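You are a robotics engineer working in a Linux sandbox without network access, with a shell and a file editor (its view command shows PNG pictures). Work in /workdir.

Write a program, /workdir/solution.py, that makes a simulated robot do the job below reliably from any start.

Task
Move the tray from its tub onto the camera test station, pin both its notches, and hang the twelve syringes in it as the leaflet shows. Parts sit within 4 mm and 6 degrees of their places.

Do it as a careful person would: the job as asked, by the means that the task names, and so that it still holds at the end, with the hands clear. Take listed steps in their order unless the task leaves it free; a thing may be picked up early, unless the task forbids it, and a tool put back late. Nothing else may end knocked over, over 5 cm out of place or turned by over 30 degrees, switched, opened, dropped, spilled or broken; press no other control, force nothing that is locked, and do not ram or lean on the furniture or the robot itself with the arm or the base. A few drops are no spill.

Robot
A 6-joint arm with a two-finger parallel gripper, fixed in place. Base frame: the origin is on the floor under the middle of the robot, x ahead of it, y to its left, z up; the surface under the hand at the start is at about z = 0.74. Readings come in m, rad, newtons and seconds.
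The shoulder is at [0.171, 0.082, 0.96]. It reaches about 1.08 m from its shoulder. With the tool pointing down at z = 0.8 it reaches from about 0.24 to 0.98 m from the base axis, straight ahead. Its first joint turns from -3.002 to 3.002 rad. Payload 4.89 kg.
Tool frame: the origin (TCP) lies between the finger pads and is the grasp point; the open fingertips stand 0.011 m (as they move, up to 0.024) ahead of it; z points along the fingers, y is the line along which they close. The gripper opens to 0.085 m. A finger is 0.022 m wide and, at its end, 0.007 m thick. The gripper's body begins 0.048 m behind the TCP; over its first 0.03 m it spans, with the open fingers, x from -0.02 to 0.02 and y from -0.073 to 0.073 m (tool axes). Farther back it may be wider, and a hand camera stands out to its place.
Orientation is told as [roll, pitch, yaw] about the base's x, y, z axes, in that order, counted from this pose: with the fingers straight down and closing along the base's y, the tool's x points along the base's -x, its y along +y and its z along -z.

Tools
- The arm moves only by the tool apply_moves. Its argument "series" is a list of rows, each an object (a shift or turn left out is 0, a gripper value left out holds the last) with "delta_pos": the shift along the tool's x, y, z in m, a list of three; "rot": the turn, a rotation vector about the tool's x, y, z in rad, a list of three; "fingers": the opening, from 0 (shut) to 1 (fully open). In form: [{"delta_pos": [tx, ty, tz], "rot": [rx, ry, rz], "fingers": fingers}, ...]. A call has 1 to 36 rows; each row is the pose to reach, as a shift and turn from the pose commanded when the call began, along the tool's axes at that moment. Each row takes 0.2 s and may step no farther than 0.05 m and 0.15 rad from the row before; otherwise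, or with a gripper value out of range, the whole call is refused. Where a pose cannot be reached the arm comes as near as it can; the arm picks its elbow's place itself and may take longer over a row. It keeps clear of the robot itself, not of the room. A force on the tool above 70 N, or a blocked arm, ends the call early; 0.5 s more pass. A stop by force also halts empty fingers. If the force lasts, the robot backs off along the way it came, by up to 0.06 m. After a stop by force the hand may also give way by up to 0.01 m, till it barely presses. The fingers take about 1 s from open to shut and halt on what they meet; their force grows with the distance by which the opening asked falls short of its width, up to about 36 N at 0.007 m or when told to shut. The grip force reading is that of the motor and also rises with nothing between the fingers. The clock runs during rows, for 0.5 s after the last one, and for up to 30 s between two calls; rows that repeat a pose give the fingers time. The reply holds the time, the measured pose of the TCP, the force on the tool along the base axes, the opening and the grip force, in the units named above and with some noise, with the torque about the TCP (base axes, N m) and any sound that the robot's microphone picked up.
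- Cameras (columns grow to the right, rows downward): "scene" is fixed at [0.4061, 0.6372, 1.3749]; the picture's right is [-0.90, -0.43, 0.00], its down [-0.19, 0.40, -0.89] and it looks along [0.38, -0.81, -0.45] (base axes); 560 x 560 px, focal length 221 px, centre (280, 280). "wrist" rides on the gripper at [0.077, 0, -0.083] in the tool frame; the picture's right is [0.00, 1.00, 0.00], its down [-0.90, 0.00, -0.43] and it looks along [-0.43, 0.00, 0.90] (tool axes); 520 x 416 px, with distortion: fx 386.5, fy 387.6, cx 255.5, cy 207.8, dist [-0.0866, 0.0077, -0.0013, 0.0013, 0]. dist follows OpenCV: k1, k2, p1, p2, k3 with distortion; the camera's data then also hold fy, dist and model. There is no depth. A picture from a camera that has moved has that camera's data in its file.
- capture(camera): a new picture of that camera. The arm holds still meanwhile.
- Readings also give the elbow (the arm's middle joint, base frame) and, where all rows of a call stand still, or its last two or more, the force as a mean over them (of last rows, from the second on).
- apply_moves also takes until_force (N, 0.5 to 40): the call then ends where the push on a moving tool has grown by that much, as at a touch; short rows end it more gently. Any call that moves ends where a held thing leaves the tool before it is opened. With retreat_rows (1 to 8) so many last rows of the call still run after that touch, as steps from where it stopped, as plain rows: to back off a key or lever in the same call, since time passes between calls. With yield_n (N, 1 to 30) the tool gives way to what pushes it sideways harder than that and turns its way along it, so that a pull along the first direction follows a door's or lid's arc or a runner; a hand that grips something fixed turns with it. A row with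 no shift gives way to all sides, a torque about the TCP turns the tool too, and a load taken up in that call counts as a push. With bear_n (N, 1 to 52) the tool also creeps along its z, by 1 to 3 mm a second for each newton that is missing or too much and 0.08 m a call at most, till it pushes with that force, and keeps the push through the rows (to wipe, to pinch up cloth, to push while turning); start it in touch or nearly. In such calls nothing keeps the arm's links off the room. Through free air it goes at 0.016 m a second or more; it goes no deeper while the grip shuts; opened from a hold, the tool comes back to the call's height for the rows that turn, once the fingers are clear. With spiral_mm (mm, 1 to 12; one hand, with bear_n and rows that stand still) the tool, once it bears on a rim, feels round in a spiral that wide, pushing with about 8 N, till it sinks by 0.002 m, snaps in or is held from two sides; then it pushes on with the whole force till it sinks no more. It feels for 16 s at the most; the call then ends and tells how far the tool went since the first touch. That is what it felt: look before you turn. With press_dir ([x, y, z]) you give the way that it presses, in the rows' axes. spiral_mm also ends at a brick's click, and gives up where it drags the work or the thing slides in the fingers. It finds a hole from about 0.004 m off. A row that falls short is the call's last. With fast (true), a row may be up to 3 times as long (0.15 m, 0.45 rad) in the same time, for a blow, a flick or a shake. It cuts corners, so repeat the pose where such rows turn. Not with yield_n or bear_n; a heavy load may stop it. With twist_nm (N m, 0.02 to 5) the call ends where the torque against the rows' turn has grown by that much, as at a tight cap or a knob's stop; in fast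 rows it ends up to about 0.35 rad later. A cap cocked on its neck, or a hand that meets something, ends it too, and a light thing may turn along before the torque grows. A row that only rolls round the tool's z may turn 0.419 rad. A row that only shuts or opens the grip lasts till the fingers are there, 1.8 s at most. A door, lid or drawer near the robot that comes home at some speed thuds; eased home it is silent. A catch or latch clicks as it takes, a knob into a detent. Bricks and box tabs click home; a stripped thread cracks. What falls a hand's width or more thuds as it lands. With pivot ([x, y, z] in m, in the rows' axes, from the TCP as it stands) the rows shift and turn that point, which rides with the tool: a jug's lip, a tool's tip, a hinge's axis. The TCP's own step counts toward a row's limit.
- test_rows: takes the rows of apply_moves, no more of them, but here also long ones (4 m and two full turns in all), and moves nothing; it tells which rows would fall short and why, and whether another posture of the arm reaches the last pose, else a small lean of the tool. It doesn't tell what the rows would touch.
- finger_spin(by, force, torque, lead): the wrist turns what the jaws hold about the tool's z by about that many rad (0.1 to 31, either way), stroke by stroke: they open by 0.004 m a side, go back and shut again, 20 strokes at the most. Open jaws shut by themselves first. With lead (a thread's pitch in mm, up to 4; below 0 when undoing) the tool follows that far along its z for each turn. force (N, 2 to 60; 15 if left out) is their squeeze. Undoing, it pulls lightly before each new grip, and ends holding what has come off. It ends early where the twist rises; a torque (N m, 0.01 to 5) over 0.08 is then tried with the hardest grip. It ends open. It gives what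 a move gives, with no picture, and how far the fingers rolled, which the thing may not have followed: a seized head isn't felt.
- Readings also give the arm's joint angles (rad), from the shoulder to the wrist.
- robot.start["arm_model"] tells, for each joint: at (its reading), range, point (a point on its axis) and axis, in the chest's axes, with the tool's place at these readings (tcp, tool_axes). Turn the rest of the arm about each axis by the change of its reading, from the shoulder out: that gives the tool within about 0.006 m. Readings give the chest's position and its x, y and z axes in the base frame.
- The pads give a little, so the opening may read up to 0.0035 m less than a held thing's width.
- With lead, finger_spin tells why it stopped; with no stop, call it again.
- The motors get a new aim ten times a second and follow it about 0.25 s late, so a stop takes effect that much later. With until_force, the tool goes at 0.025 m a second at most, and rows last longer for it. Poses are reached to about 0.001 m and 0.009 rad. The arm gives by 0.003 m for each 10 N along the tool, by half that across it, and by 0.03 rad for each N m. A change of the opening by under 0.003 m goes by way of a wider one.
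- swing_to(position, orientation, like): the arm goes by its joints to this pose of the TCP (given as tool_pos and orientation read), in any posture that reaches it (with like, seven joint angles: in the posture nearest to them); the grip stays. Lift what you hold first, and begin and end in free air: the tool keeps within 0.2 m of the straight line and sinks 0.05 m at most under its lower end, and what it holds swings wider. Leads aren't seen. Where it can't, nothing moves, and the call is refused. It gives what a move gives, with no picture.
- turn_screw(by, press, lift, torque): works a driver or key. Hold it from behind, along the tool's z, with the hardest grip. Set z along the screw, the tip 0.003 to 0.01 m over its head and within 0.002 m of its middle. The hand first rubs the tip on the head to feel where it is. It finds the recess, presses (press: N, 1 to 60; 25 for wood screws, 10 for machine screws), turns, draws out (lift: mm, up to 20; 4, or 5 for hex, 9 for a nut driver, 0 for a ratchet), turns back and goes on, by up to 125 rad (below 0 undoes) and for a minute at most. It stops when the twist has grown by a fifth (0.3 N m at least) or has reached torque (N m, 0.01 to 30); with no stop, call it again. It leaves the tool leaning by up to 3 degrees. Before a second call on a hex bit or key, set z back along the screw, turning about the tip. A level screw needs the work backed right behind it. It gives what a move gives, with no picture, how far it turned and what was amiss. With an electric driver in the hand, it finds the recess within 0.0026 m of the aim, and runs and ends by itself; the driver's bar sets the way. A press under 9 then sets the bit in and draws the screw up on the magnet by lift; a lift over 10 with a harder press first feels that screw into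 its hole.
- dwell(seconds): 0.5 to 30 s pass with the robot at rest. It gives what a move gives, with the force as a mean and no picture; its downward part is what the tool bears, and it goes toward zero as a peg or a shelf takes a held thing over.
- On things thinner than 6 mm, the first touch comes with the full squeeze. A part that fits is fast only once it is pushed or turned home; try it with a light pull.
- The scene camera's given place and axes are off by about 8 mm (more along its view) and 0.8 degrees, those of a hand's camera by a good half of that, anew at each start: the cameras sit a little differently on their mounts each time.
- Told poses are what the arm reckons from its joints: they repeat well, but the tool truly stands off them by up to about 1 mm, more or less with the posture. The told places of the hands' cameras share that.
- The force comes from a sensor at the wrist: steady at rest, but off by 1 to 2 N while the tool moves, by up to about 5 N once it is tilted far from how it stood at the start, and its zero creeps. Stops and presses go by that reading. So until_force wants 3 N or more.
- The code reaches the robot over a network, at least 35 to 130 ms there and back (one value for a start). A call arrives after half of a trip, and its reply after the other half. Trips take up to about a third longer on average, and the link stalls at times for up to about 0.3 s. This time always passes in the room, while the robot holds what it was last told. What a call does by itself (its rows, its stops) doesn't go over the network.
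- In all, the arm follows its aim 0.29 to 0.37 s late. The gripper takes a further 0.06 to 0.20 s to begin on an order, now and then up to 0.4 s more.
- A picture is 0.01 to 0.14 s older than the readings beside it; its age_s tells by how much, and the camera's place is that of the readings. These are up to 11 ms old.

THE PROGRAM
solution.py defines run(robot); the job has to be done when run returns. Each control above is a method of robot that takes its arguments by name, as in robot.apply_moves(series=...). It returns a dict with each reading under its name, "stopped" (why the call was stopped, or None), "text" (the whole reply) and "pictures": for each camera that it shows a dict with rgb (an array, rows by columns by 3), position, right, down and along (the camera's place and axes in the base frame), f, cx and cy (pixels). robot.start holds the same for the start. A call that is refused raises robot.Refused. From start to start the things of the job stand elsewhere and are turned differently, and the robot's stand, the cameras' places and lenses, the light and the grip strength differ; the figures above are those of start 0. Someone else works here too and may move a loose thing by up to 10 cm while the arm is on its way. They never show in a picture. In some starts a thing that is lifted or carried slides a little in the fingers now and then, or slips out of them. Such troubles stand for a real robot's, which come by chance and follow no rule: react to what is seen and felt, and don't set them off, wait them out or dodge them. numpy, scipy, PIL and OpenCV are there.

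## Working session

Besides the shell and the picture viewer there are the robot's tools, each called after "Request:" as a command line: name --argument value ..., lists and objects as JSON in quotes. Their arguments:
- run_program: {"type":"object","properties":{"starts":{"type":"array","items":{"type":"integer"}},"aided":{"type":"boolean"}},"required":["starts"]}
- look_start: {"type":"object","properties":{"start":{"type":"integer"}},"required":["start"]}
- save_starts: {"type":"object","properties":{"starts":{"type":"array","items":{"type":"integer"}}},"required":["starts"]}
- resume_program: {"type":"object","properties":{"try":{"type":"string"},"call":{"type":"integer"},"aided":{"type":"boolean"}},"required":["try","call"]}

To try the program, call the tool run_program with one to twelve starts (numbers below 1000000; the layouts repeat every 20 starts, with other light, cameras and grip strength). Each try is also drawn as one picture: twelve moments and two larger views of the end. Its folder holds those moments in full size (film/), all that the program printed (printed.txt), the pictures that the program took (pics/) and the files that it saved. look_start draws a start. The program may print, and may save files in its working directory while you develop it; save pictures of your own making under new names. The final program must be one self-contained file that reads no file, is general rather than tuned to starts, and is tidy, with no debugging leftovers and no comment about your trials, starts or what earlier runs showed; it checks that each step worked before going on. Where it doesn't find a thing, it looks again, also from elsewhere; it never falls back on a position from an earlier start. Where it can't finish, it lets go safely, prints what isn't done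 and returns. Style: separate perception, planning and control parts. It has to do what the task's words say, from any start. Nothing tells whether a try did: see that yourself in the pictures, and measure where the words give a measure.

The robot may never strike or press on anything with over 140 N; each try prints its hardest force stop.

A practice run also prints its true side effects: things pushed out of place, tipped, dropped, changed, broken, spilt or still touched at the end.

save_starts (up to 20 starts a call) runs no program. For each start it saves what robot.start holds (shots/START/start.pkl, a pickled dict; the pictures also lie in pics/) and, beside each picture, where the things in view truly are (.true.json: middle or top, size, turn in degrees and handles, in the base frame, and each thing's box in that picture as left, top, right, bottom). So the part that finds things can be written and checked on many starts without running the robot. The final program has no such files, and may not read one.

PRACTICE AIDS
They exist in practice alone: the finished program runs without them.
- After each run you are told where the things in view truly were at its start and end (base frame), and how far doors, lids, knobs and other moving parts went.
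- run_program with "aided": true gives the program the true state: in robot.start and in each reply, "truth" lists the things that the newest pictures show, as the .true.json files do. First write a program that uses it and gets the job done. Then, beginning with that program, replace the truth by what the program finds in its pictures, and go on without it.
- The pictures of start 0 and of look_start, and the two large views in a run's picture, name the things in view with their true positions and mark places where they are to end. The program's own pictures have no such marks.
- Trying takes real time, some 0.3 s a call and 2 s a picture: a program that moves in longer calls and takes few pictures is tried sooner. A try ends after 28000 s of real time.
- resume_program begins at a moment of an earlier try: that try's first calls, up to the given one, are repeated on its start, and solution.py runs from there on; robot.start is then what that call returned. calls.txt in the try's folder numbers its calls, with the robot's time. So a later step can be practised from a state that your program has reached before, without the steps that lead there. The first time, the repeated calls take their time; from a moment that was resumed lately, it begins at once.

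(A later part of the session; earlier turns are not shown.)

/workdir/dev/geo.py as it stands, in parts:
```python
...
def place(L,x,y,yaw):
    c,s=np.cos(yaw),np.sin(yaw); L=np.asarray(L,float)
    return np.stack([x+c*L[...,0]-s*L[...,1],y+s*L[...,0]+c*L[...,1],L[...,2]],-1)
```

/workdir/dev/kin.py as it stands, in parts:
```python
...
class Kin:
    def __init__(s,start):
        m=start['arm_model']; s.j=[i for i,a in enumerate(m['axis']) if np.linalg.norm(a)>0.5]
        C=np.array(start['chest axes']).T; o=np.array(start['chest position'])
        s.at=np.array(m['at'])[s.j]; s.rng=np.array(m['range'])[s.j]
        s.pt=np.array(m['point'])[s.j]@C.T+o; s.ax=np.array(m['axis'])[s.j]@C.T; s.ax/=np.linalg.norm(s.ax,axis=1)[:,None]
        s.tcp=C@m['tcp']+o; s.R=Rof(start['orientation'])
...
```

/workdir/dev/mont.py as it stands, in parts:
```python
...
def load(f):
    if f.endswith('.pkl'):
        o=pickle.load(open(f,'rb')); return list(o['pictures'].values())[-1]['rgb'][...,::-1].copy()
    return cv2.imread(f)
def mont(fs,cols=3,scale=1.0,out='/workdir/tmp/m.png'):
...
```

View /workdir/tmp/m.png

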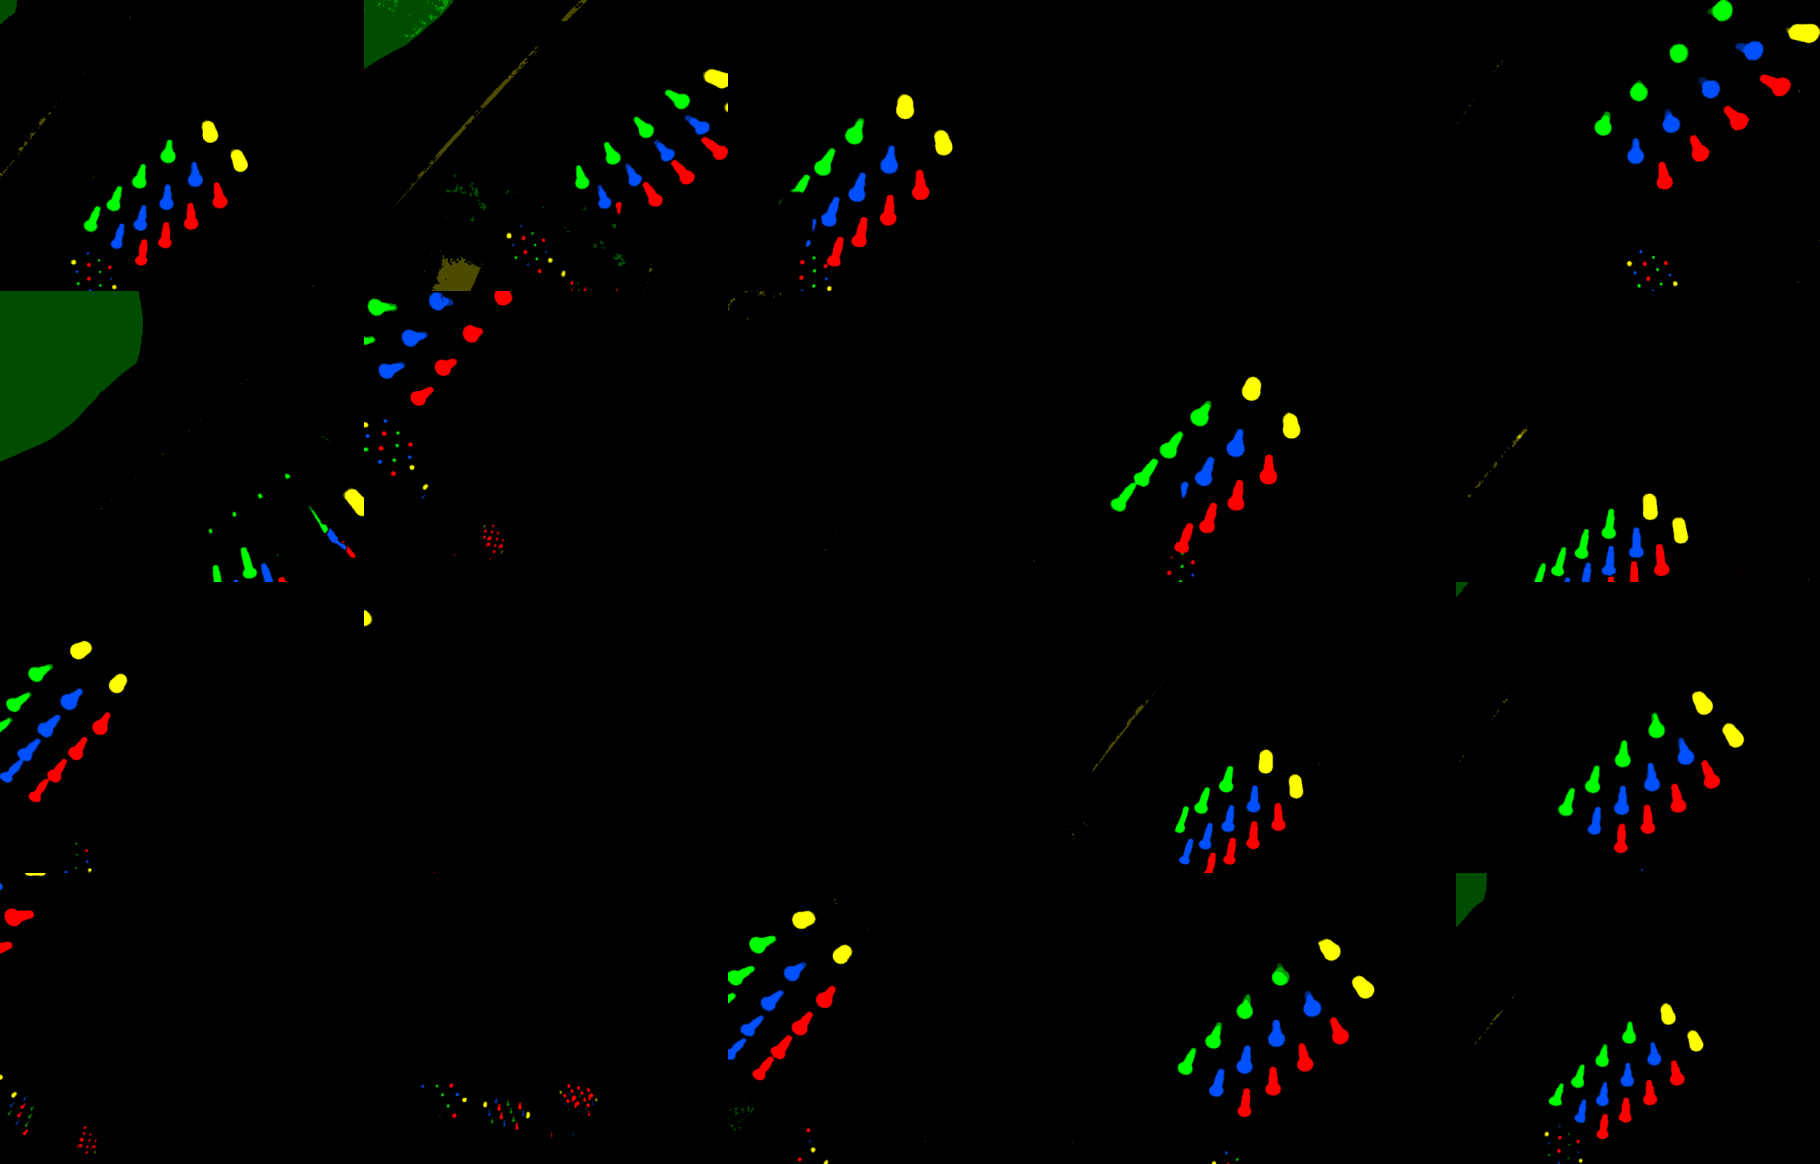

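```bash
cd /workdir; cat > dev/p0_geometry.py <<'EOF'
"""Load the camera test station: the tray, its two locating pins, then the twelve syringes.

The file has five parts: geometry, perception, planning, control, and the job that uses them.
Lengths are in metres, angles in radians, and a pose is a 4x4 matrix.
"""
import itertools
from collections import Counter

import cv2
import numpy as np
from numpy.linalg import inv, norm
from scipy.ndimage import gaussian_filter1d, maximum_filter
from scipy.spatial.transform import Rotation

# ======================================================================================
# Geometry
# ======================================================================================
# The frames of rack, station and tray have x to the right and y away, seen from the front.
# The frame of a pin or syringe lies on its axis, under the collar or flange that it rests on.

DEG = np.pi / 180
UP = np.array([0.0, 0.0, 1.0])

BENCH_HEIGHT = 0.74                                     # roughly; the rack tells it exactly
RACK_TOP, STATION_TOP, TUB_LEDGE = 0.0915, 0.085, 0.066  # over the bench
RACK_SYRINGES = np.array([(x, y, 0) for x in (-0.05, 0, 0.05) for y in (-0.055, 0, 0.055, 0.11)])
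RACK_PINS = np.array([(-0.03, -0.11, 0), (0.03, -0.11, 0)])
PIN_HOLES = np.array([(-0.121, 0, 0), (0.121, 0, 0)])
NEST_TOP, FIN_TOP, FIN_WIDTH = 0.0185, 0.040, 0.008     # the heights are over the tray's underside
NESTS = np.array([(0.034 * (column - 2.5), y, NEST_TOP)
                  for y in (0.068, 0.026, -0.026, -0.068) for column in range(6)])
CAP_TOP, CAP_RADIUS, SYRINGE_TIP = 0.0455, 0.0087, -0.0785
KNOB_TOP, KNOB_RADIUS, PIN_TIP = 0.0385, 0.0085, -0.0195

FULL_OPENING = 0.085
CAMERA_PLACE = np.array([0.077, 0.0, -0.083])           # in the tool frame
CAMERA_SLANT = 25.3 * DEG
COLOURS = ("red", "green", "blue", "yellow")


class Setback(Exception):
    """A step did not work; the message says how that showed."""


def frame(position=(0, 0, 0), turn=(0, 0, 0)):
    pose = np.eye(4)
    pose[:3, :3] = Rotation.from_rotvec(turn).as_matrix()
    pose[:3, 3] = position
    return pose


def level(position, yaw):
    return frame(position, (0, 0, yaw))


def apply(pose, points):
    return np.asarray(points) @ pose[:3, :3].T + pose[:3, 3]


def shifted(pose, shift):
    return frame(shift) @ pose


def raised(pose, height):
    return shifted(pose, height * UP)


def at_height(pose, z):
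    return raised(pose, z - pose[2, 3])


def turn_of(pose):
    return Rotation.from_matrix(pose[:3, :3]).as_rotvec()


def yaw_of(pose):
    return np.arctan2(pose[1, 0], pose[0, 0])


def tilt_of(pose):
    return np.arccos(np.clip(pose[2, 2], -1, 1))


def distance(a, b):
    return norm(a[:3, 3] - b[:3, 3])


def unit(vectors):
    return vectors / np.maximum(norm(vectors, axis=-1, keepdims=True), 1e-12)


def tool_pose(position, heading, lean=0.0):
    """Fingers down and leaning towards `heading`; the camera is on the side away from it."""
    return level(position, heading) @ frame(turn=(0, np.pi - lean, 0))


def fingertip_reach(opening):
    """How far the fingertips stand ahead of the TCP."""
    return 0.023 - 0.012 * (opening / FULL_OPENING) ** 2


EOF
cat > dev/p1_perception.py <<'EOF'
# ======================================================================================
# Perception
# ======================================================================================
# An outline is an array with a row for each edge point of a thing, in the thing's frame:
# place, direction along the edge, outward direction, and how the inside differs from the outside.

LIGHTER, DARKER, MORE_VIVID, DIFFERENT = range(4)


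def arc(centre, radius, contrast, middle=0.0, span=2 * np.pi, count=24):
    angle = middle + span * ((np.arange(count) + 0.5) / count - 0.5)
    outward = np.stack([np.cos(angle), np.sin(angle), 0 * angle], 1)
    return np.c_[centre + radius * outward, np.cross(UP, outward), outward, np.full(count, contrast)]


def line(start, end, outward, contrast, count=16):
    rest = np.r_[unit(np.subtract(end, start)), outward, contrast]
    return np.c_[np.linspace(start, end, count), np.tile(rest, (count, 1))]


def flanks(low, high, radius, facing, contrast, count=8):
    """The two sides of an upright cylinder, seen from the bearing `facing`."""
    side = np.array([-np.sin(facing), np.cos(facing), 0])
    return np.vstack([line(s * radius * side + low * UP, s * radius * side + high * UP, s * side,
                           contrast, count) for s in (1, -1)])


def tray_outline(_eye=None):
    return np.vstack([arc(nest, radius, contrast, count=16) for nest in NESTS
                      for radius, contrast in ((0.0076, DARKER), (0.0096, LIGHTER))])


def station_outline(_eye=None):
    edges = [arc(hole, 0.0055, DARKER) for hole in PIN_HOLES]
    for s in (1, -1):
        edges += [arc((x, s * 0.1032, 0), 0.002, DARKER, count=8) for x in (-0.1284, 0.1284)]
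        edges += [line((-0.055, s * 0.114, 0), (0.055, s * 0.114, 0), (0, s, 0), LIGHTER),
                  line((-0.1, s * 0.0922, 0), (0.1, s * 0.0922, 0), (0, s, 0), DARKER, 24),
                  line((s * 0.106, -0.085, 0), (s * 0.106, 0.085, 0), (s, 0, 0), DIFFERENT),
                  line((s * 0.14, -0.11, 0), (s * 0.14, 0.11, 0), (s, 0, 0), DIFFERENT)]
        edges += [line((x, s * 0.0922, 0), (x * 1.25, s * 0.0922, 0), (0, s, 0), DARKER, 6)
                  for x in (-0.11, 0.11)]
    return np.vstack(edges)


def standing_syringe_outline(eye):
    facing = np.arctan2(eye[1], eye[0])
    return np.vstack([arc(CAP_TOP * UP, CAP_RADIUS, MORE_VIVID, facing + np.pi, np.pi, 14),
                      arc((CAP_TOP - 0.002) * UP, CAP_RADIUS, MORE_VIVID, facing, np.pi, 14),
                      arc(0.002 * UP, 0.0115, LIGHTER)])


def standing_pin_outline(eye):
    facing = np.arctan2(eye[1], eye[0])
    return np.vstack([arc((KNOB_TOP - 0.002) * UP, KNOB_RADIUS, MORE_VIVID, facing + np.pi, np.pi, 16),
                      arc(0.007 * UP, KNOB_RADIUS, MORE_VIVID, facing, np.pi, 16),
                      flanks(0.010, 0.034, KNOB_RADIUS, facing, MORE_VIVID, 6)])


def held_syringe_outline(eye):
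    facing = np.arctan2(eye[1], eye[0])
    return np.vstack([arc(CAP_TOP * UP, CAP_RADIUS, DIFFERENT, facing + np.pi, 120 * DEG, 14),
                      arc((CAP_TOP - 0.0025) * UP, CAP_RADIUS, DIFFERENT, facing, 140 * DEG, 14),
                      arc(0.002 * UP, 0.0055, MORE_VIVID, facing, 170 * DEG, 16),
                      arc(0 * UP, 0.0115, DIFFERENT, facing, 170 * DEG, 18),
                      arc((SYRINGE_TIP + 0.003) * UP, 0.0040, MORE_VIVID, facing, 150 * DEG, 12),
                      flanks(0.006, 0.030, 0.0055, facing, DIFFERENT)])


def held_pin_outline(eye):
    facing = np.arctan2(eye[1], eye[0])
    return np.vstack([arc((KNOB_TOP - 0.0015) * UP, 0.008, MORE_VIVID, facing + np.pi, 140 * DEG, 20),
                      arc(0.007 * UP, KNOB_RADIUS, MORE_VIVID, facing, 130 * DEG, 20),
                      arc(0.007 * UP, 0.0115, DIFFERENT, facing, 110 * DEG, 14),
                      flanks(0.014, 0.034, KNOB_RADIUS, facing, DIFFERENT)])


def rack_outline(eye):
    parts = [standing_syringe_outline(eye - slot) for slot in RACK_SYRINGES]
    for part, slot in zip(parts, RACK_SYRINGES):
        part[:, :3] += slot
    return np.vstack(parts)


class Body:
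    """A pose to be estimated. `slack` is how far it may be off: along and about its own x, y, z."""

    def __init__(self, pose, outline=None, slack=(0.01, 0.01, 0.01, 0, 0, 0.1)):
        self.pose, self.outline = pose, outline
        self.slack = np.maximum(slack, 1e-6)
        self.moved = np.zeros(6)

    def nudge(self, step):
        self.pose = self.pose @ frame(step[:3], step[3:])
        self.moved += step


class View:
    """A picture of the hand camera. `mount` is the error of the camera's told place."""

    def __init__(self, picture, mount, tool, opening):
        self.mount, self.tool = mount, tool
        axes = np.transpose([picture["right"], picture["down"], picture["along"]])
        self.told = frame(picture["position"], Rotation.from_matrix(axes).as_rotvec())
        self.focal = np.array([picture["f"], picture.get("fy", picture["f"])])
        self.centre = np.array([picture["cx"], picture["cy"]])
        self.distortion = np.array(picture.get("dist", np.zeros(5)), float)
        self.rgb = cv2.GaussianBlur(np.asarray(picture["rgb"], np.float32), (0, 0), 0.7)
        self.layers = np.dstack([self.rgb, np.ptp(self.rgb, axis=2)])
        red, green, blue = np.moveaxis(self.rgb, 2, 0)
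        self.tints = np.dstack([red - np.maximum(green, blue), green - np.maximum(red, blue),
                                blue - np.maximum(red, green), np.minimum(red, green) - blue])
        self.tints /= self.rgb.max(2, keepdims=True) + 15
        self.colour = np.where(self.tints.max(2) > 0.22, self.tints.argmax(2), -1)
        self.vivid = cv2.dilate((self.colour >= 0).astype(np.uint8), np.ones((5, 5)))
        self.clear = self._clear_of_fingers(opening)

    @property
    def pose(self):
        return self.told @ self.mount.pose

    def _clear_of_fingers(self, opening):
        clear = np.zeros(self.colour.shape, np.uint8)
        clear[4:-4, 4:-4] = 1
        tip = fingertip_reach(opening)
        for side in (1, -1):
            for section in (((tip, 0.009), (-0.014, 0.017)), ((-0.002, 0.017), (-0.03, 0.04))):
                corners = [(x, side * (opening / 2 + y), z) for z, width in section
                           for x in (-0.011, 0.012) for y in (0.0012, width)]
                hull = cv2.convexHull(self.project(apply(self.tool, corners)).astype(np.int32))
                cv2.fillConvexPoly(clear, hull, 0)
        return clear

    def project(self, points):
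        local = apply(inv(self.pose), points)
        x, y = np.moveaxis(np.clip(local[..., :2] / np.maximum(local[..., 2:], 1e-3), -1.5, 1.5), -1, 0)
        k1, k2, p1, p2, k3 = self.distortion
        r2 = x * x + y * y
        gain = 1 + r2 * (k1 + r2 * (k2 + r2 * k3))
        bent = np.stack([x * gain + 2 * p1 * x * y + p2 * (r2 + 2 * x * x),
                         y * gain + 2 * p2 * x * y + p1 * (r2 + 2 * y * y)], -1)
        return bent * self.focal + self.centre

    def rays(self, pixels):
        bent = ((np.reshape(pixels, (-1, 2)) - self.centre) / self.focal).reshape(-1, 1, 2)
        flat = cv2.undistortPoints(bent, np.eye(3), self.distortion).reshape(-1, 2)
        return unit(np.c_[flat, np.ones(len(flat))] @ self.pose[:3, :3].T)

    def on_plane(self, pixels, z):
        rays, eye = self.rays(pixels), self.pose[:3, 3]
        return eye + rays * ((z - eye[2]) / np.minimum(rays[:, 2:], -0.05))

    def scale_at(self, point):
        """Pixels per metre."""
        return self.focal[0] / max(apply(inv(self.pose), point)[2], 0.02)

    def edge_pixels(self, pose, outline):
        """Where the outline's points should show, and their outward normals in the picture."""
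        places = outline[..., :3]
        pixels = self.project(apply(pose, places))
        along = self.project(apply(pose, places + 1e-4 * outline[..., 3:6])) - pixels
        outward = self.project(apply(pose, places + 1e-4 * outline[..., 6:9])) - pixels
        normals = unit(along[..., ::-1] * (1, -1))
        return pixels, normals * np.sign((normals * outward).sum(-1, keepdims=True))


def sample(image, pixels, smooth=True):
    flat = np.asarray(pixels, np.float32).reshape(-1, 2)
    padded = np.resize(flat, (-(-len(flat) // 256), 256, 2))
    values = cv2.remap(image, padded, None, cv2.INTER_LINEAR if smooth else cv2.INTER_NEAREST)
    return values.reshape(-1, *image.shape[2:])[:len(flat)].reshape(np.shape(pixels)[:-1] + image.shape[2:])


def match_edges(view, body, reach):
    """Looks `reach` pixels to either side of the body's outline for its edges.

    Returns the matched points, their pixels and normals, and the number of points in sight.
    """
    outline = body.outline(apply(inv(body.pose), view.pose[:3, 3]))
    pixels, normals = view.edge_pixels(body.pose, outline)
    contrast = outline[:, 9].astype(int)
    hidden = (sample(view.vivid, pixels, False) > 0) & np.isin(contrast, (LIGHTER, DARKER))
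    seen = (sample(view.clear, pixels, False) > 0) & ~hidden
    steps = np.arange(-reach - 1, reach + 1.01, 0.25)
    profiles = sample(view.layers, pixels[:, None] + steps[:, None] * normals[:, None])
    slope = 4 * gaussian_filter1d(profiles, 1.5, axis=1, order=1, mode="nearest")
    grey = slope[..., :3].mean(2)
    rows = np.arange(len(pixels))
    response = np.stack([-grey, grey, -slope[..., 3], norm(slope[..., :3], axis=2) / 1.7])[contrast, rows]
    best = np.argmax(response[:, 4:-4] * (1 - 0.3 * (steps[4:-4] / reach) ** 2), 1) + 4
    for _ in range(3):
        best = np.clip(best + np.sign(response[rows, best + 1] - response[rows, best - 1]).astype(int)
                       * (np.maximum(response[rows, best + 1], response[rows, best - 1]) > response[rows, best]),
                       3, len(steps) - 4)
    before, peak, after = (response[rows, best + k] for k in (-1, 0, 1))
    offset = steps[best] + 0.125 * (before - after) / np.minimum(before - 2 * peak + after, -1e-6)
    found = seen & (peak >= before) & (peak >= after) & (peak > 2.5)
    return outline[found, :3], (pixels + offset[:, None] * normals)[found], normals[found], seen.sum()


def adjust(matches, bodies):
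    """Moves the bodies (the camera's mount may be one) so that the matched points fit best."""
    columns = {id(body): slice(6 * k, 6 * k + 6) for k, body in enumerate(bodies)}
    stiffness = np.concatenate([body.slack for body in bodies]) ** -2
    for _ in range(5):
        system = np.diag(stiffness)
        pull = stiffness * np.concatenate([body.moved for body in bodies])
        for view, body, points, pixels, normals in matches:
            if not len(points):
                continue
            relative = inv(view.pose) @ body.pose
            local = apply(relative, points)
            miss = ((view.project(apply(body.pose, points)) - pixels) * normals).sum(1)
            across = normals * view.focal / local[:, 2:]
            slope = np.c_[across, -(across * local[:, :2]).sum(1) / local[:, 2]]
            jacobian = np.zeros((len(points), len(stiffness)))
            own = slope @ relative[:3, :3]
            jacobian[:, columns[id(body)]] = np.c_[own, np.cross(points, own)]
            if id(view.mount) in columns:
                jacobian[:, columns[id(view.mount)]] = -np.c_[slope, np.cross(local, slope)]
            spread = max(0.5, 2 * np.median(np.abs(miss)))
            weight = 0.5 / (spread ** 2 + miss ** 2)
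            system += jacobian.T @ (weight[:, None] * jacobian)
            pull += jacobian.T @ (weight * miss)
        step = -np.linalg.solve(system, pull)
        for body in bodies:
            body.nudge(step[columns[id(body)]])


def fit(sightings, reaches=(3, 2, 1.5), calibrate=False):
    """Fits each body to the edges in its views; `sightings` holds pairs of view and body."""
    bodies = list({id(body): body for _, body in sightings}.values())
    if calibrate:
        bodies.append(sightings[0][0].mount)
    for reach in reaches:
        adjust([(view, body, *match_edges(view, body, reach)[:3]) for view, body in sightings], bodies)


def support(view, body):
    """The share of the body's outline in sight that has an edge right on it."""
    points, pixels, normals, in_sight = match_edges(view, body, 2)
    if in_sight < 20 or not len(points):
        return 0.0
    miss = ((view.project(apply(body.pose, points)) - pixels) * normals).sum(1)
    tolerance = max(1.0, 0.0004 * view.scale_at(body.pose[:3, 3]))
    return (np.abs(miss) < tolerance).sum() / in_sight


def edge_directions(image, blur):
    """Two layers that hold twice the bearing of the edge at each pixel, faint edges counting less."""
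    gx, gy = (cv2.Sobel(image, cv2.CV_32F, k, 1 - k, scale=1 / 8) for k in (1, 0))
    strength = (gx * gx + gy * gy).mean(2, keepdims=True) + 16
    field = np.dstack([(gx * gx - gy * gy).mean(2), (2 * gx * gy).mean(2)]) / strength
    return cv2.GaussianBlur(field, (0, 0), blur)


def doubled(normals):
    x, y = normals[..., 0], normals[..., 1]
    return np.stack([x * x - y * y, 2 * x * y], -1)


def search_level(view, outline, z, cell=0.0015, extent=0.33):
    """The level pose at height z, with any yaw, at which an outline matches a view best."""
    top = outline[0, 2]
    middle = view.on_plane(view.centre, z + top)[0]
    axis = np.arange(-extent, extent, cell)
    ground = middle + np.stack([*np.meshgrid(axis, axis), np.zeros((len(axis),) * 2)], -1)
    pixels = view.project(ground)
    field = edge_directions(sample(view.rgb, pixels), 0.9)
    field *= cv2.erode(sample(view.clear, pixels, False), np.ones((5, 5)))[..., None]
    half = int(norm(outline[:, :2], axis=1).max() / cell) + 2
    size = (cv2.getOptimalDFTSize(len(axis) + half),) * 2
    spectrum = np.fft.fft2(field[..., 0] + 1j * field[..., 1], size)
    best_score, best_pose = -1.0, None
    for yaw in np.arange(0, np.pi, 2 * DEG):
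        turned = level((0, 0, 0), yaw)
        column, row = np.round(apply(turned, outline[:, :3])[:, :2] / cell).astype(int).T
        kernel = np.zeros(size, np.complex64)
        np.add.at(kernel, (row, column), doubled(apply(turned, outline[:, 6:9])) @ (1, 1j))
        scores = np.fft.ifft2(spectrum * np.fft.fft2(kernel).conj()).real[:len(axis), :len(axis)]
        peak = np.unravel_index(scores.argmax(), scores.shape)
        if scores[peak] / len(outline) > best_score:
            best_score, best_pose = scores[peak] / len(outline), level(ground[peak] - top * UP, yaw)
    return best_pose, best_score


def search_poses(view, outline, poses):
    """The one of many poses at which an outline matches a view best."""
    field = edge_directions(view.rgb, 2.0) * view.clear[..., None]
    poses = np.array(poses)
    placed = np.concatenate([np.einsum("kij,nj->kni", poses[:, :3, :3], outline[:, c:c + 3])
                             for c in (0, 3, 6)], -1)
    placed[..., :3] += poses[:, None, :3, 3]
    pixels, normals = view.edge_pixels(np.eye(4), placed)
    return poses[(sample(field, pixels) * doubled(normals)).sum((1, 2)).argmax()]


def find_heads(view, z):
    """The coloured heads of upright pins and syringes: their pixels and colour numbers."""
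    pixels, colours = [], []
    for colour in range(len(COLOURS)):
        mask = (view.colour == colour).astype(np.uint8)
        depth = cv2.GaussianBlur(cv2.distanceTransform(mask, cv2.DIST_L2, 5), (0, 0), 1.0)
        count, labels = cv2.connectedComponents(mask)
        for label in np.flatnonzero(np.bincount(labels.ravel(), minlength=count)[1:] > 40) + 1:
            blob = np.where(labels == label, depth, 0)
            rows, columns = np.nonzero(blob > blob.max() - 0.8)
            pixel = np.array([columns.mean(), rows.mean()])
            radius = (blob.max() + 1) / view.scale_at(view.on_plane(pixel, z)[0])
            if 0.0055 < radius < 0.0115:
                pixels.append(pixel)
                colours.append(colour)
    return np.reshape(pixels, (-1, 2)), np.array(colours, int)


def find_rack(view, bench):
    """The rack's rough pose, with the slots and pixels of the syringe caps that gave it, or None."""
    top = bench + RACK_TOP
    pixels, colours = find_heads(view, top + CAP_TOP)
    if len(pixels) < 9:
        return None
    is_pin = colours == COLOURS.index("yellow")
    spots = np.where(is_pin, view.on_plane(pixels, top + 0.025)[:, :2] @ (1, 1j),
                     view.on_plane(pixels, top + CAP_TOP)[:, :2] @ (1, 1j))
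    slots = np.vstack([RACK_SYRINGES, RACK_PINS])[:, :2] @ (1, 1j)
    wrong_kind = (np.arange(len(slots)) >= len(RACK_SYRINGES))[:, None] != is_pin
    best = None
    for a, b in itertools.permutations(np.flatnonzero(~is_pin), 2):
        for first, second in itertools.combinations(slots[:len(RACK_SYRINGES)], 2):
            turn = (spots[b] - spots[a]) / (second - first)
            if abs(second - first) < 0.1 or not 0.87 < abs(turn) < 1.15:
                continue
            gaps = np.abs((spots[a] + (slots - first) * turn)[:, None] - spots) + wrong_kind
            score = np.maximum(1 - (gaps.min(1) / 0.012) ** 2, 0).sum()
            if best is None or score > best[0]:
                best = score, spots[a] - first * turn, np.angle(turn), gaps
    if best is None:
        return None
    _, origin, yaw, gaps = best
    matched = gaps.min(1) < 0.01
    caps = np.flatnonzero(matched[:len(RACK_SYRINGES)])
    if len(caps) < 8 or not matched[len(RACK_SYRINGES):].any():
        return None
    return level((origin.real, origin.imag, top), yaw), caps, pixels[gaps.argmin(1)[caps]]


def cap_matches(view, rack, slots, pixels):
    """Cap centres in the form that `adjust` takes."""
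    points = np.repeat(RACK_SYRINGES[slots] + (CAP_TOP - 0.001) * UP, 2, 0)
    return view, rack, points, np.repeat(pixels, 2, 0), np.tile(np.eye(2), (len(slots), 1))


def colour_at(view, point, radius=0.004):
    """The colour that covers a small level disc round a point, or None."""
    pixels = view.project(np.vstack([arc(point, r, 0, count=12)[:, :3] for r in (radius, radius / 2)]))
    if not sample(view.clear, pixels, False).all():
        return None
    colour, count = Counter(sample(view.colour.astype(np.int16), pixels, False)).most_common(1)[0]
    return COLOURS[colour] if colour >= 0 and count > 0.7 * len(pixels) else None


def read_leaflet(view, rightward):
    """Reads the leaflet's plan view: {nest number: colour}, or None if it isn't wholly legible.

    The plan is a grid of 24 dots between the two yellow pins. `rightward` is the direction,
    in the base frame, in which the text roughly runs.
    """
    darkest = np.log(view.rgb.min(2) + 25)
    blobs = cv2.GaussianBlur(darkest, (0, 0), 4.0) - cv2.GaussianBlur(darkest, (0, 0), 1.8)
    rows, columns = np.nonzero((blobs == maximum_filter(blobs, 7)) & (blobs > 0.1) & (view.clear > 0))
    dots = np.c_[columns, rows].astype(float)
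    yellow = (view.colour == COLOURS.index("yellow")).astype(np.uint8)
    _, _, stats, centres = cv2.connectedComponentsWithStats(yellow)
    pins = centres[1:][(stats[1:, cv2.CC_STAT_AREA] > 8) & (stats[1:, cv2.CC_STAT_AREA] < 400)]
    if len(dots) < len(NESTS):
        return None
    grid = NESTS[:, :2] / norm(PIN_HOLES[1] - PIN_HOLES[0])
    for left, right in itertools.permutations(pins, 2):
        across, span = right - left, norm(right - left)
        if not 45 < span < 260 or unit(np.diff(view.rays([left, right]), axis=0))[0] @ rightward < 0.5:
            continue
        guesses = np.array([(left + right) / 2 + grid @ [across, shear * across + squash * across[::-1] * (1, -1)]
                            for shear in np.arange(-0.45, 0.46, 0.075) for squash in np.arange(0.55, 1.3, 0.06)])
        gaps = norm(guesses[:, :, None] - dots, axis=3)
        places = guesses[np.minimum(gaps.min(2), 0.06 * span).sum(1).argmin()]
        for tolerance in (0.06 * span, 0.04 * span, 1.2 + 0.008 * span):
            gaps = norm(places[:, None] - dots, axis=2)
            close = gaps.min(1) < tolerance
            if close.sum() < 16:
                break
            mapping, _ = cv2.findHomography(grid[close], dots[gaps.argmin(1)[close]])
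            places = cv2.perspectiveTransform(grid[None], mapping)[0]
        if not close.all():
            continue
        tints = sample(cv2.GaussianBlur(view.tints, (0, 0), 0.8), places)[:, :3]
        strength = tints.max(1)
        if not np.any((strength > 0.10) & (strength < 0.16)):
            return {nest: COLOURS[tints[nest].argmax()] for nest in np.flatnonzero(strength > 0.13).tolist()}
    return None


EOF
cat > dev/t1.py <<'EOF'
import sys,time,pickle,glob,json
exec(open('/workdir/dev/p0_geometry.py').read()+open('/workdir/dev/p1_perception.py').read())
sys.path.insert(0,'/workdir/dev'); from mont import mont
np.set_printoptions(precision=4,suppress=True,linewidth=150)
MT=np.eye(4); MT[:3,:3]=np.array([[0,1,0],[-0.9043,0,-0.4269],[-0.4269,0,0.9043]]).T; MT[:3,3]=CAMERA_PLACE
def newmount(): return Body(np.eye(4),None,(0.006,0.006,0.015,0.01,0.01,0.01))
def mk(pic,mount,opening=0.085):
    axes=np.transpose([pic["right"],pic["down"],pic["along"]]); told=frame(pic["position"],Rotation.from_matrix(axes).as_rotvec())
    return View(pic,mount,told@inv(MT),opening)
def lv(f,mount,opening=0.085):
    o=pickle.load(open(f,'rb')); return mk(o['pictures']['wrist'],mount,opening)
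def draw(v,bodies,k=1,crop=None):
    im=v.rgb[...,::-1].astype(np.uint8).copy(); im[v.clear==0]=im[v.clear==0]//2+np.array([60,0,60],np.uint8)
    im=cv2.resize(im,None,fx=k,fy=k,interpolation=cv2.INTER_CUBIC)
    for b in bodies:
        o=b.outline(apply(inv(b.pose),v.pose[:3,3]))
        for u in v.project(apply(b.pose,o[:,:3])): cv2.circle(im,tuple(np.round((u+.5)*k-.5).astype(int)),0 if k<2 else 1,(255,255,0),-1)
    if crop: im=im[crop[1]*k:crop[3]*k,crop[0]*k:crop[2]*k]
    return im
if __name__=='__main__':
    for i in range(20):
        v=lv(f'/workdir/shots/{i}/start.pkl',newmount()); t=time.time(); r=find_rack(v,0.74)
        print(i,None if r is None else (r[0][:3,3],round(yaw_of(r[0])/DEG,1),len(r[1])),read_leaflet(v,np.array([-.7,-.7,0])),round(time.time()-t,2))
    d='/workdir/runs/004_start16/'; m=newmount()
    V=[lv(d+f'rack{k}.pkl',m) for k in (13,14,15,16)]
    F=[find_rack(v,0.74) for v in V]; print([f and len(f[1]) for f in F])
    rack=Body(F[0][0],rack_outline,(0.03,0.03,0.01,0,0,0.1))
    adjust([cap_matches(v,rack,*f[1:]) for v,f in zip(V,F) if f],[rack,m]); print(m.moved,rack.pose[:3,3],yaw_of(rack.pose)/DEG)
    fit([(v,rack) for v in V],calibrate=True); print(m.moved,rack.pose[:3,3],yaw_of(rack.pose)/DEG,[support(v,rack) for v in V])
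    L=[draw(V[1],[rack])]
    for f in sorted(glob.glob(d+'tray*.pkl'))+sorted(glob.glob(d+'st*.pkl'))[:4]:
        v=lv(f,m)
        for o,z in ((tray_outline,0.806),(station_outline,0.825)):
            t=time.time(); p,s=search_level(v,o(),z); b=Body(p,o,(0.01,0.01,0.002,0,0,0.1)); fit([(v,b)]); print(f[-10:],o.__name__,round(s,2),b.pose[:3,3],round(yaw_of(b.pose)/DEG,2),round(support(v,b),2),round(time.time()-t,1))
    for f in ['lf1','lf2','lf3','st1']: print(read_leaflet(lv(f'/workdir/runs/003_start0/{f}.pkl',m),np.array([-.7,-.7,0])))
    d='/workdir/runs/005_start16/'
    for f,o,g in (('d0_lift',held_syringe_outline,0.0401),('d0_over',held_syringe_outline,0.0401),('d1_lift',held_syringe_outline,0.0535),('d1_over',held_syringe_outline,0.0535),('c_lift',held_pin_outline,0.0365),('c_over',held_pin_outline,0.0365)):
        v=lv(d+f+'.pkl',m,0.017); grip=tool_pose((0,0,g),np.pi/2); b=Body(v.tool@inv(grip),o,(0.0005,0.003,0.003,0.05,0.02,0)); fit([(v,b)],(5,3,2)); print(f,b.moved*1000,support(v,b))
        L.append(draw(v,[b],3,(170,150,343,416)))
    v=lv(d+'a_lift.pkl',m,0.008); grip=tool_pose((0,0,0.039),np.pi,20*DEG); b=Body(v.tool@inv(grip),tray_outline,(0.003,0.003,0.003,0.05,0.05,0.02));fit([(v,b)],(5,3,2)); print(b.moved*1000,support(v,b)); L.append(draw(v,[b]))
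    mont(L,4)
EOF
python3 dev/t1.py
```

```text
0 (array([ 0.6013, -0.3148,  0.8315]), np.float64(-135.5), 12) None 0.18
1 (array([ 0.4984, -0.2906,  0.8315]), np.float64(-135.1), 11) {0: 'red', 2: 'blue', 4: 'green', 7: 'green', 9: 'red', 11: 'blue', 12: 'blue', 14: 'green', 16: 'red', 19: 'red', 21: 'green', 23: 'blue'} 0.12
2 (array([ 0.5295, -0.4533,  0.8315]), np.float64(-135.4), 9) None 0.07
3 None None 0.03
4 (array([ 0.463 , -0.3112,  0.8315]), np.float64(-135.1), 12) None 0.13
5 None None 0.04
6 None None 0.17
7 None None 0.03
8 (array([ 0.4613, -0.3108,  0.8315]), np.float64(-135.4), 9) None 0.07
9 None None 0.06
10 (array([ 0.536 , -0.3166,  0.8315]), np.float64(-134.8), 8) None 0.06
11 None None 0.03
12 None None 0.03
13 (array([ 0.5631, -0.4175,  0.8315]), np.float64(-134.8), 10) None 0.07
14 (array([ 0.6104, -0.3106,  0.8315]), np.float64(-135.2), 12) None 0.07
15 None None 0.04
16 None None 0.18
17 (array([ 0.4263, -0.419 ,  0.8315]), np.float64(-134.2), 9) None 0.12
18 (array([ 0.4922, -0.2812,  0.8315]), np.float64(-135.5), 12) None 0.15
19 (array([ 0.4645, -0.3828,  0.8315]), np.float64(-136.0), 12) None 0.24
[12, 11, 11, None]
[-0.0022 -0.0044  0.017  -0.0032  0.0002 -0.0028] [ 0.6    -0.3946  0.8309] -89.93422700157517
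[-0.0017 -0.004   0.0169 -0.0019 -0.0021  0.0008] [ 0.5999 -0.3946  0.8319] -90.17619313332115 [np.float64(0.9961685823754789), np.float64(0.9881656804733728), np.float64(0.9818913480885312), np.float64(0.9047619047619048)]
tray00.pkl tray_outline 0.55 [0.6527 0.2089 0.8064] 78.99 0.98 1.6
tray00.pkl station_outline 0.32 [0.6363 0.1875 0.8244] 78.6 0.32 1.1
tray01.pkl tray_outline 0.61 [0.6525 0.2088 0.8065] 78.97 1.0 1.0
tray01.pkl station_outline 0.26 [0.6403 0.2163 0.8259] 78.98 0.33 1.3
tray02.pkl tray_outline 0.61 [0.6527 0.2091 0.8065] 79.0 1.0 1.8
tray02.pkl station_outline 0.26 [0.6386 0.2073 0.8251] 78.39 0.24 1.2
tray03.pkl tray_outline 0.56 [0.6521 0.2089 0.8063] 78.98 0.85 2.2
tray03.pkl station_outline 0.22 [0.6403 0.2145 0.8248] 80.22 0.14 1.7
tray04.pkl tray_outline 0.54 [0.6527 0.209  0.8065] 78.97 0.98 1.9
tray04.pkl station_outline 0.13 [0.7011 0.1801 0.8247] 169.07 0.3 1.3
6/st05.pkl tray_outline 0.1 [ 0.5447 -0.1241  0.8066] 89.71 0.05 1.5
6/st05.pkl station_outline 0.66 [ 0.5999 -0.1242  0.8248] 89.8 0.97 1.1
6/st06.pkl tray_outline 0.11 [ 0.6129 -0.0943  0.8057] 89.62 0.05 1.7
6/st06.pkl station_outline 0.59 [ 0.6    -0.1248  0.8248] 89.82 0.91 1.3
6/st07.pkl tray_outline 0.1 [ 0.5473 -0.1563  0.8051] 89.82 0.08 1.0
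6/st07.pkl station_outline 0.59 [ 0.6002 -0.1246  0.8249] 89.84 0.91 1.1
6/st08.pkl tray_outline 0.11 [ 0.6135 -0.1718  0.807 ] 90.06 0.15 1.1
6/st08.pkl station_outline 0.62 [ 0.5996 -0.1245  0.8249] 89.74 0.87 1.3
{0: 'red', 2: 'blue', 4: 'green', 7: 'green', 9: 'red', 11: 'blue', 12: 'blue', 14: 'green', 16: 'red', 19: 'red', 21: 'green', 23: 'blue'}
{0: 'red', 2: 'blue', 4: 'green', 7: 'green', 9: 'red', 11: 'blue', 12: 'blue', 14: 'green', 16: 'red', 19: 'red', 21: 'green', 23: 'blue'}
None
None
d0_lift [ 0.179  -0.8249 -0.5536 -2.8009 -7.9511 -0.    ] 0.9438202247191011
d0_over [ 0.1849 -0.8374 -0.5329 -2.4073 -8.6285  0.    ] 0.9325842696629213
d1_lift [ 0.0852 -0.5102 -0.329  -2.5322 -5.2016 -0.    ] 0.9550561797752809
d1_over [ 0.0899 -0.5886 -0.2445 -2.3909 -5.5213  0.    ] 0.9438202247191011
c_lift [ -0.2662   0.8655  -1.8291 -12.4937  -5.4208   0.    ] 0.9375
c_over [ -0.3183   1.0697  -2.3137 -22.2999  -0.3119   0.    ] 0.9692307692307692
[ 0.4471 -0.2547  0.2094 -1.4506 -3.0566 -0.297 ] 0.8495297805642633
```

View /workdir/tmp/m.png

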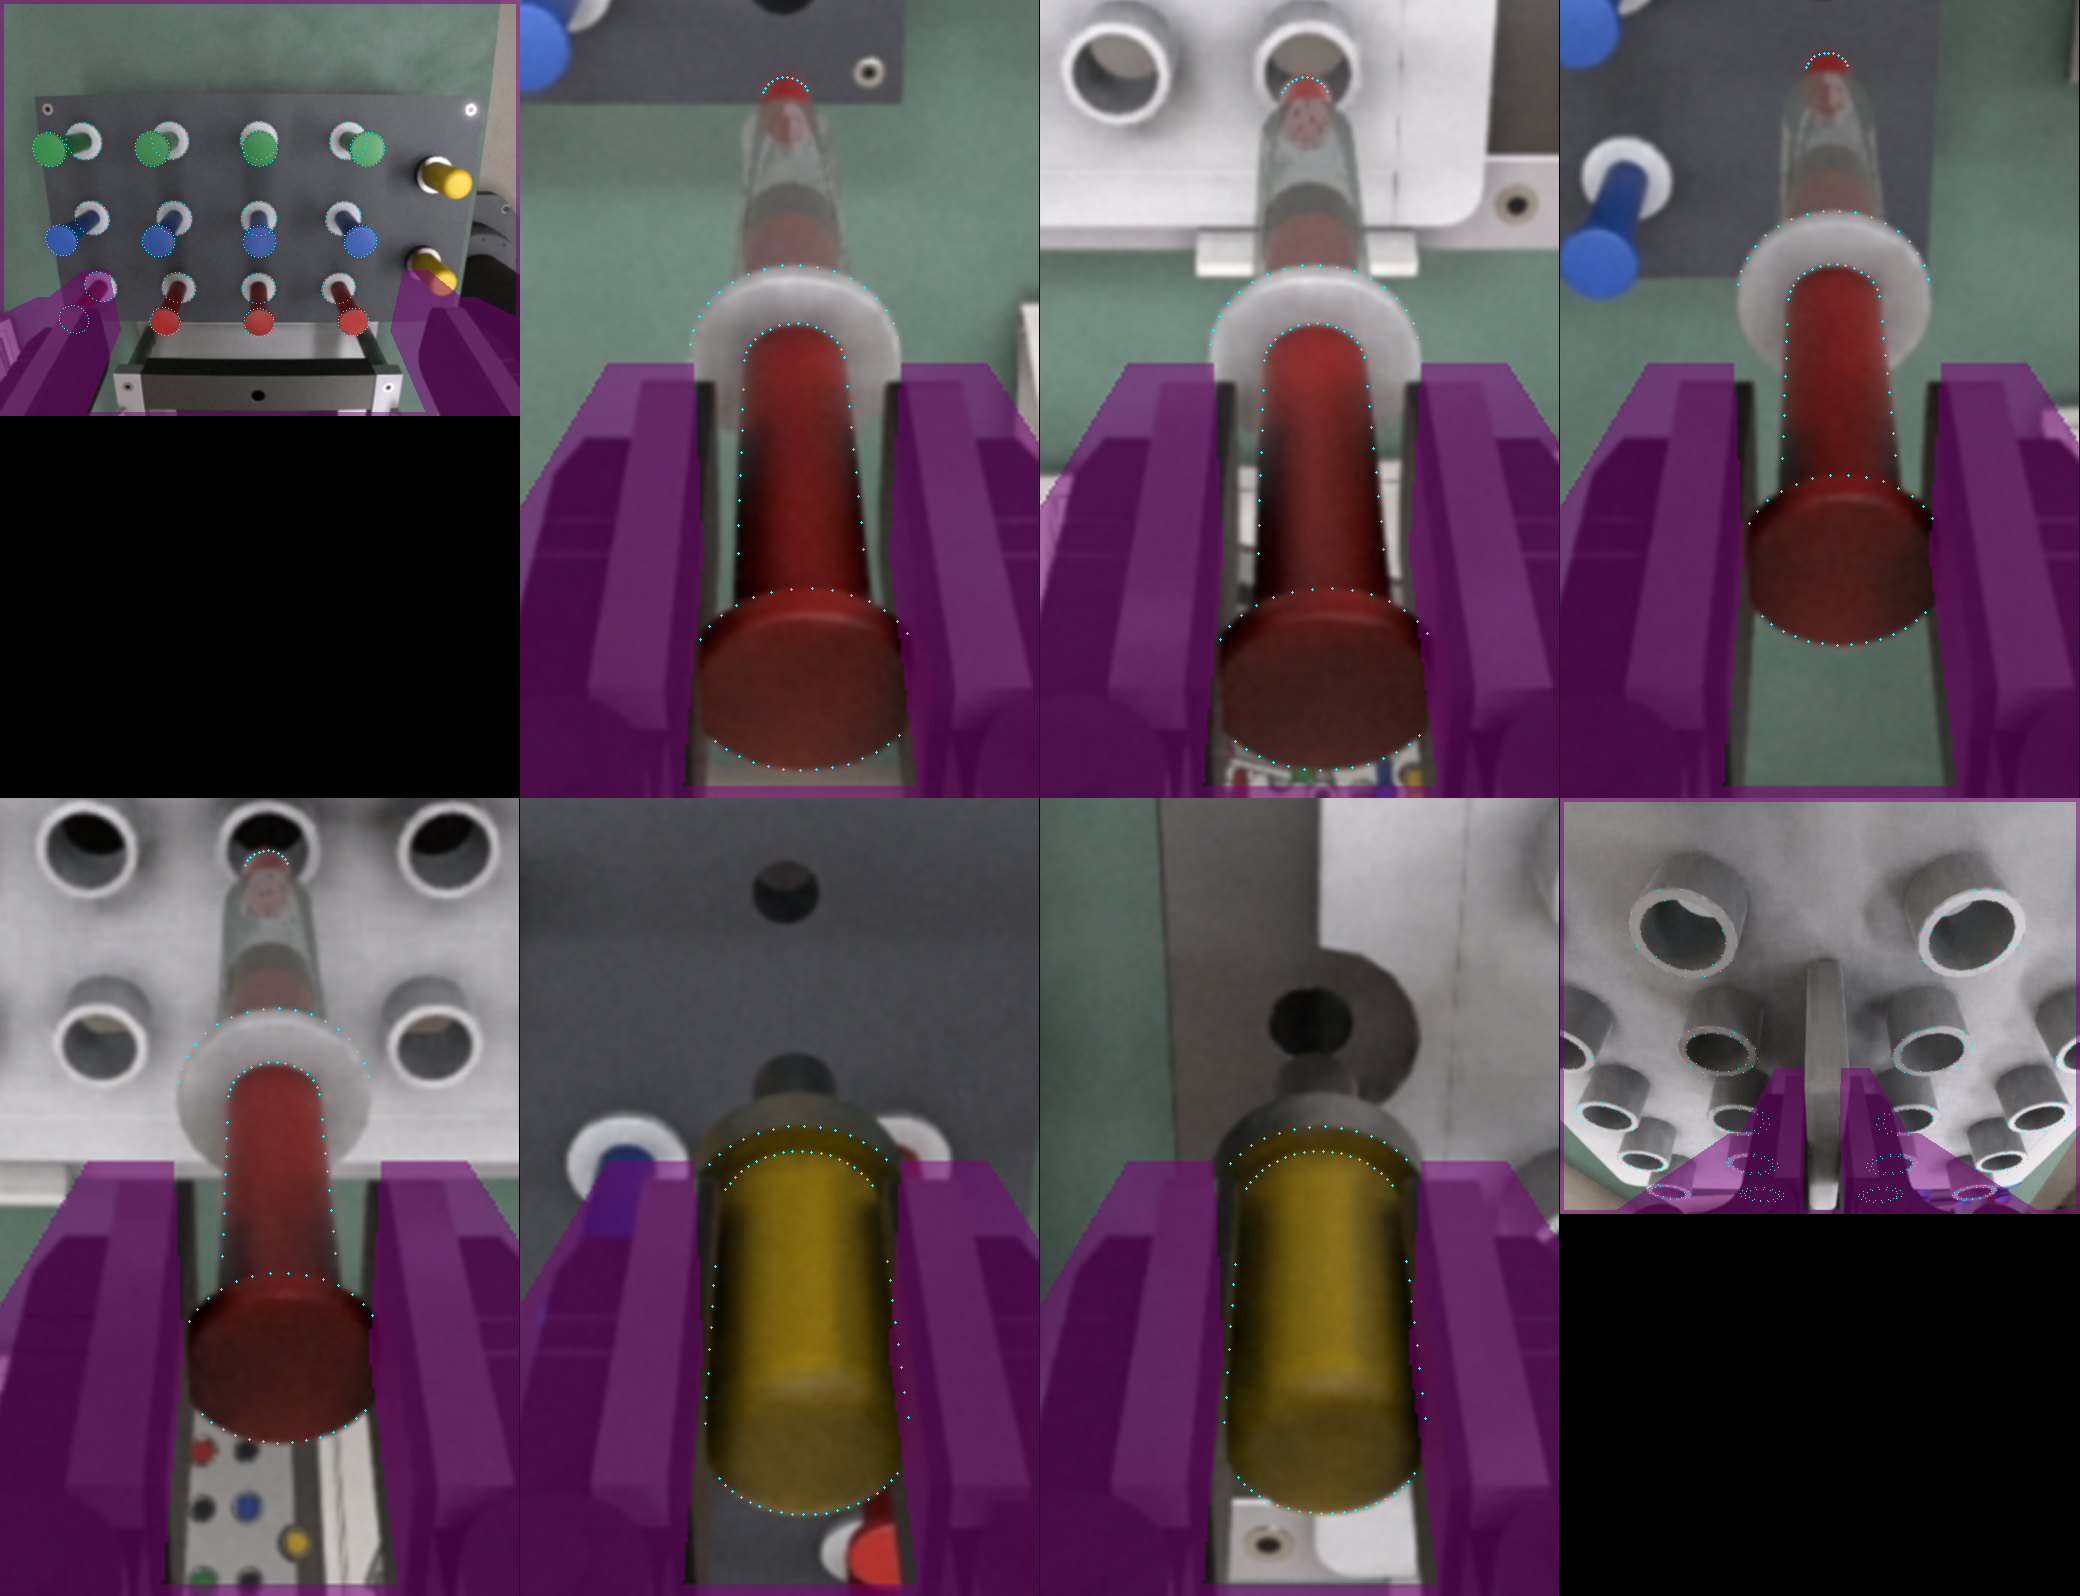

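```bash
cd /workdir; cat > dev/t2.py <<'EOF'
__name__='x'
exec(open('/workdir/dev/t1.py').read())
from scipy.optimize import least_squares
d='/workdir/runs/004_start16/'; m=newmount()
x16=np.load('/workdir/tmp/x16.npy'); m.nudge(np.r_[x16[3:6],x16[:3]])
RV=[lv(f,m) for f in sorted(glob.glob(d+'rack*.pkl'))]; TV=[lv(f,m) for f in sorted(glob.glob(d+'tray*.pkl'))]; SV=[lv(f,m) for f in sorted(glob.glob(d+'st*.pkl'))]
rack=Body(level((0.6,-0.3946,0.8315),-np.pi/2),rack_outline); tray=Body(level((0.6526,0.2089,0.806),79*DEG),tray_outline); st=Body(level((0.6,-0.1246,0.825),-np.pi/2),station_outline)
fit([(v,rack) for v in RV]+[(v,tray) for v in TV]+[(v,st) for v in SV],calibrate=True); print(m.moved,[(b.pose[:3,3],yaw_of(b.pose)/DEG) for b in (rack,tray,st)])
d5='/workdir/runs/005_start16/'
pre=lv(d5+'c_pre.pkl',m,0.032); g=lv(d5+'c_grip.pkl',m,0.017)
pins=[rack.pose@frame(p) for p in RACK_PINS]
items=[(v,p) for v in RV+[pre] for p in pins]
held=[(lv(d5+f+'.pkl',m,0.017)) for f in ('c_lift','c_over')]
inh=inv(g.tool)@pins[0]; inh[1,3]=0; print(inh[:3,3])
hitems=[(v,v.tool@inh) for v in held+[g]]
def dimfit(items,fn,x):
    x=np.array(x)
    for reach in (4,3,2):
        M=[]
        for v,p in items:
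            eye=apply(inv(p),v.pose[:3,3]); o=fn(np.arctan2(eye[1],eye[0]),x); b=Body(p,lambda e:o); P,uv,n,_=match_edges(v,b,reach)
            idx=[np.argmin(norm(o[:,:3]-q,axis=1)) for q in P]; M.append((v,p,np.arctan2(eye[1],eye[0]),idx,uv,n))
        res=lambda x: np.concatenate([((v.project(apply(p,fn(f,x)[idx,:3]))-uv)*n).sum(1) for v,p,f,idx,uv,n in M])
        r=least_squares(res,x,loss='cauchy',f_scale=0.5,x_scale=1e-3); x=r.x
    return x*1000,np.median(abs(r.fun)),len(r.fun)
for nm,it in (('stand',items),('held',hitems),('all',items+hitems*4)):
    print(nm,'top',dimfit(it,lambda f,x:arc(x[0]*UP,x[1],MORE_VIVID,f+np.pi,140*DEG,20),[0.037,0.008]))
    print(nm,'base',dimfit(it,lambda f,x:arc(x[0]*UP,x[1],MORE_VIVID,f,130*DEG,20),[0.007,0.0085]))
    print(nm,'collar',dimfit(it,lambda f,x:arc(x[0]*UP,x[1],DIFFERENT,f,130*DEG,20),[0.007,0.0115]))
    print(nm,'flank',dimfit(it,lambda f,x:flanks(0.014,0.034,x[0],f,DIFFERENT),[0.0085]))
sy=[rack.pose@frame(p) for p in RACK_SYRINGES]
items=[(v,p) for v in RV for p in sy]
print('captop',dimfit(items,lambda f,x:arc(x[0]*UP,x[1],MORE_VIVID,f+np.pi,140*DEG,20),[0.0455,0.0087]))
print('capbot',dimfit(items,lambda f,x:arc(x[0]*UP,x[1],MORE_VIVID,f,180*DEG,20),[0.0435,0.0087]))
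print('flange',dimfit(items,lambda f,x:arc(x[0]*UP,x[1],LIGHTER),[0.002,0.0115]))
print('rodbase',dimfit(items,lambda f,x:arc(x[0]*UP,x[1],MORE_VIVID,f,150*DEG,12),[0.002,0.0055]))
EOF
python3 dev/t2.py
```

```text
[-0.0018 -0.0041  0.0174 -0.0018 -0.0018 -0.0009] [(array([ 0.5999, -0.3946,  0.8316]), np.float64(-90.08385839703683)), (array([0.6526, 0.2089, 0.8059]), np.float64(79.08140042587051)), (array([ 0.6   , -0.1246,  0.8245]), np.float64(-90.05912926828114))]
[0.0012 0.     0.0369]
stand top (array([37.6098,  7.4132]), np.float64(0.3025641761047598), 271)
stand base (array([7.7571, 8.1522]), np.float64(0.22335597760192108), 278)
stand collar (array([ 8.3541, 11.6786]), np.float64(0.27824797694345343), 275)
stand flank (array([8.3851]), np.float64(0.3033351104093688), 224)
held top (array([37.6669,  7.3514]), np.float64(0.20220170227546283), 59)
held base (array([9.0736, 8.734 ]), np.float64(0.22265738755493172), 57)
held collar (array([ 8.798 , 11.5699]), np.float64(0.17427304307420988), 57)
held flank (array([7.9705]), np.float64(0.2645130645265928), 36)
all top (array([37.6493,  7.3763]), np.float64(0.2467313398819676), 503)
all base (array([7.9815, 8.1504]), np.float64(0.30674370539981743), 492)
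all collar (array([ 9.0429, 11.742 ]), np.float64(0.3450024653052547), 502)
all flank (array([8.2292]), np.float64(0.4265828978173012), 367)
captop (array([45.4135,  8.7017]), np.float64(0.2174325293733485), 1187)
capbot (array([43.7173,  8.848 ]), np.float64(0.2748095660759038), 1131)
flange (array([ 2.2496, 11.4349]), np.float64(0.16693846493097433), 947)
rodbase (array([2.9691, 5.5421]), np.float64(0.2324069499664123), 663)
```

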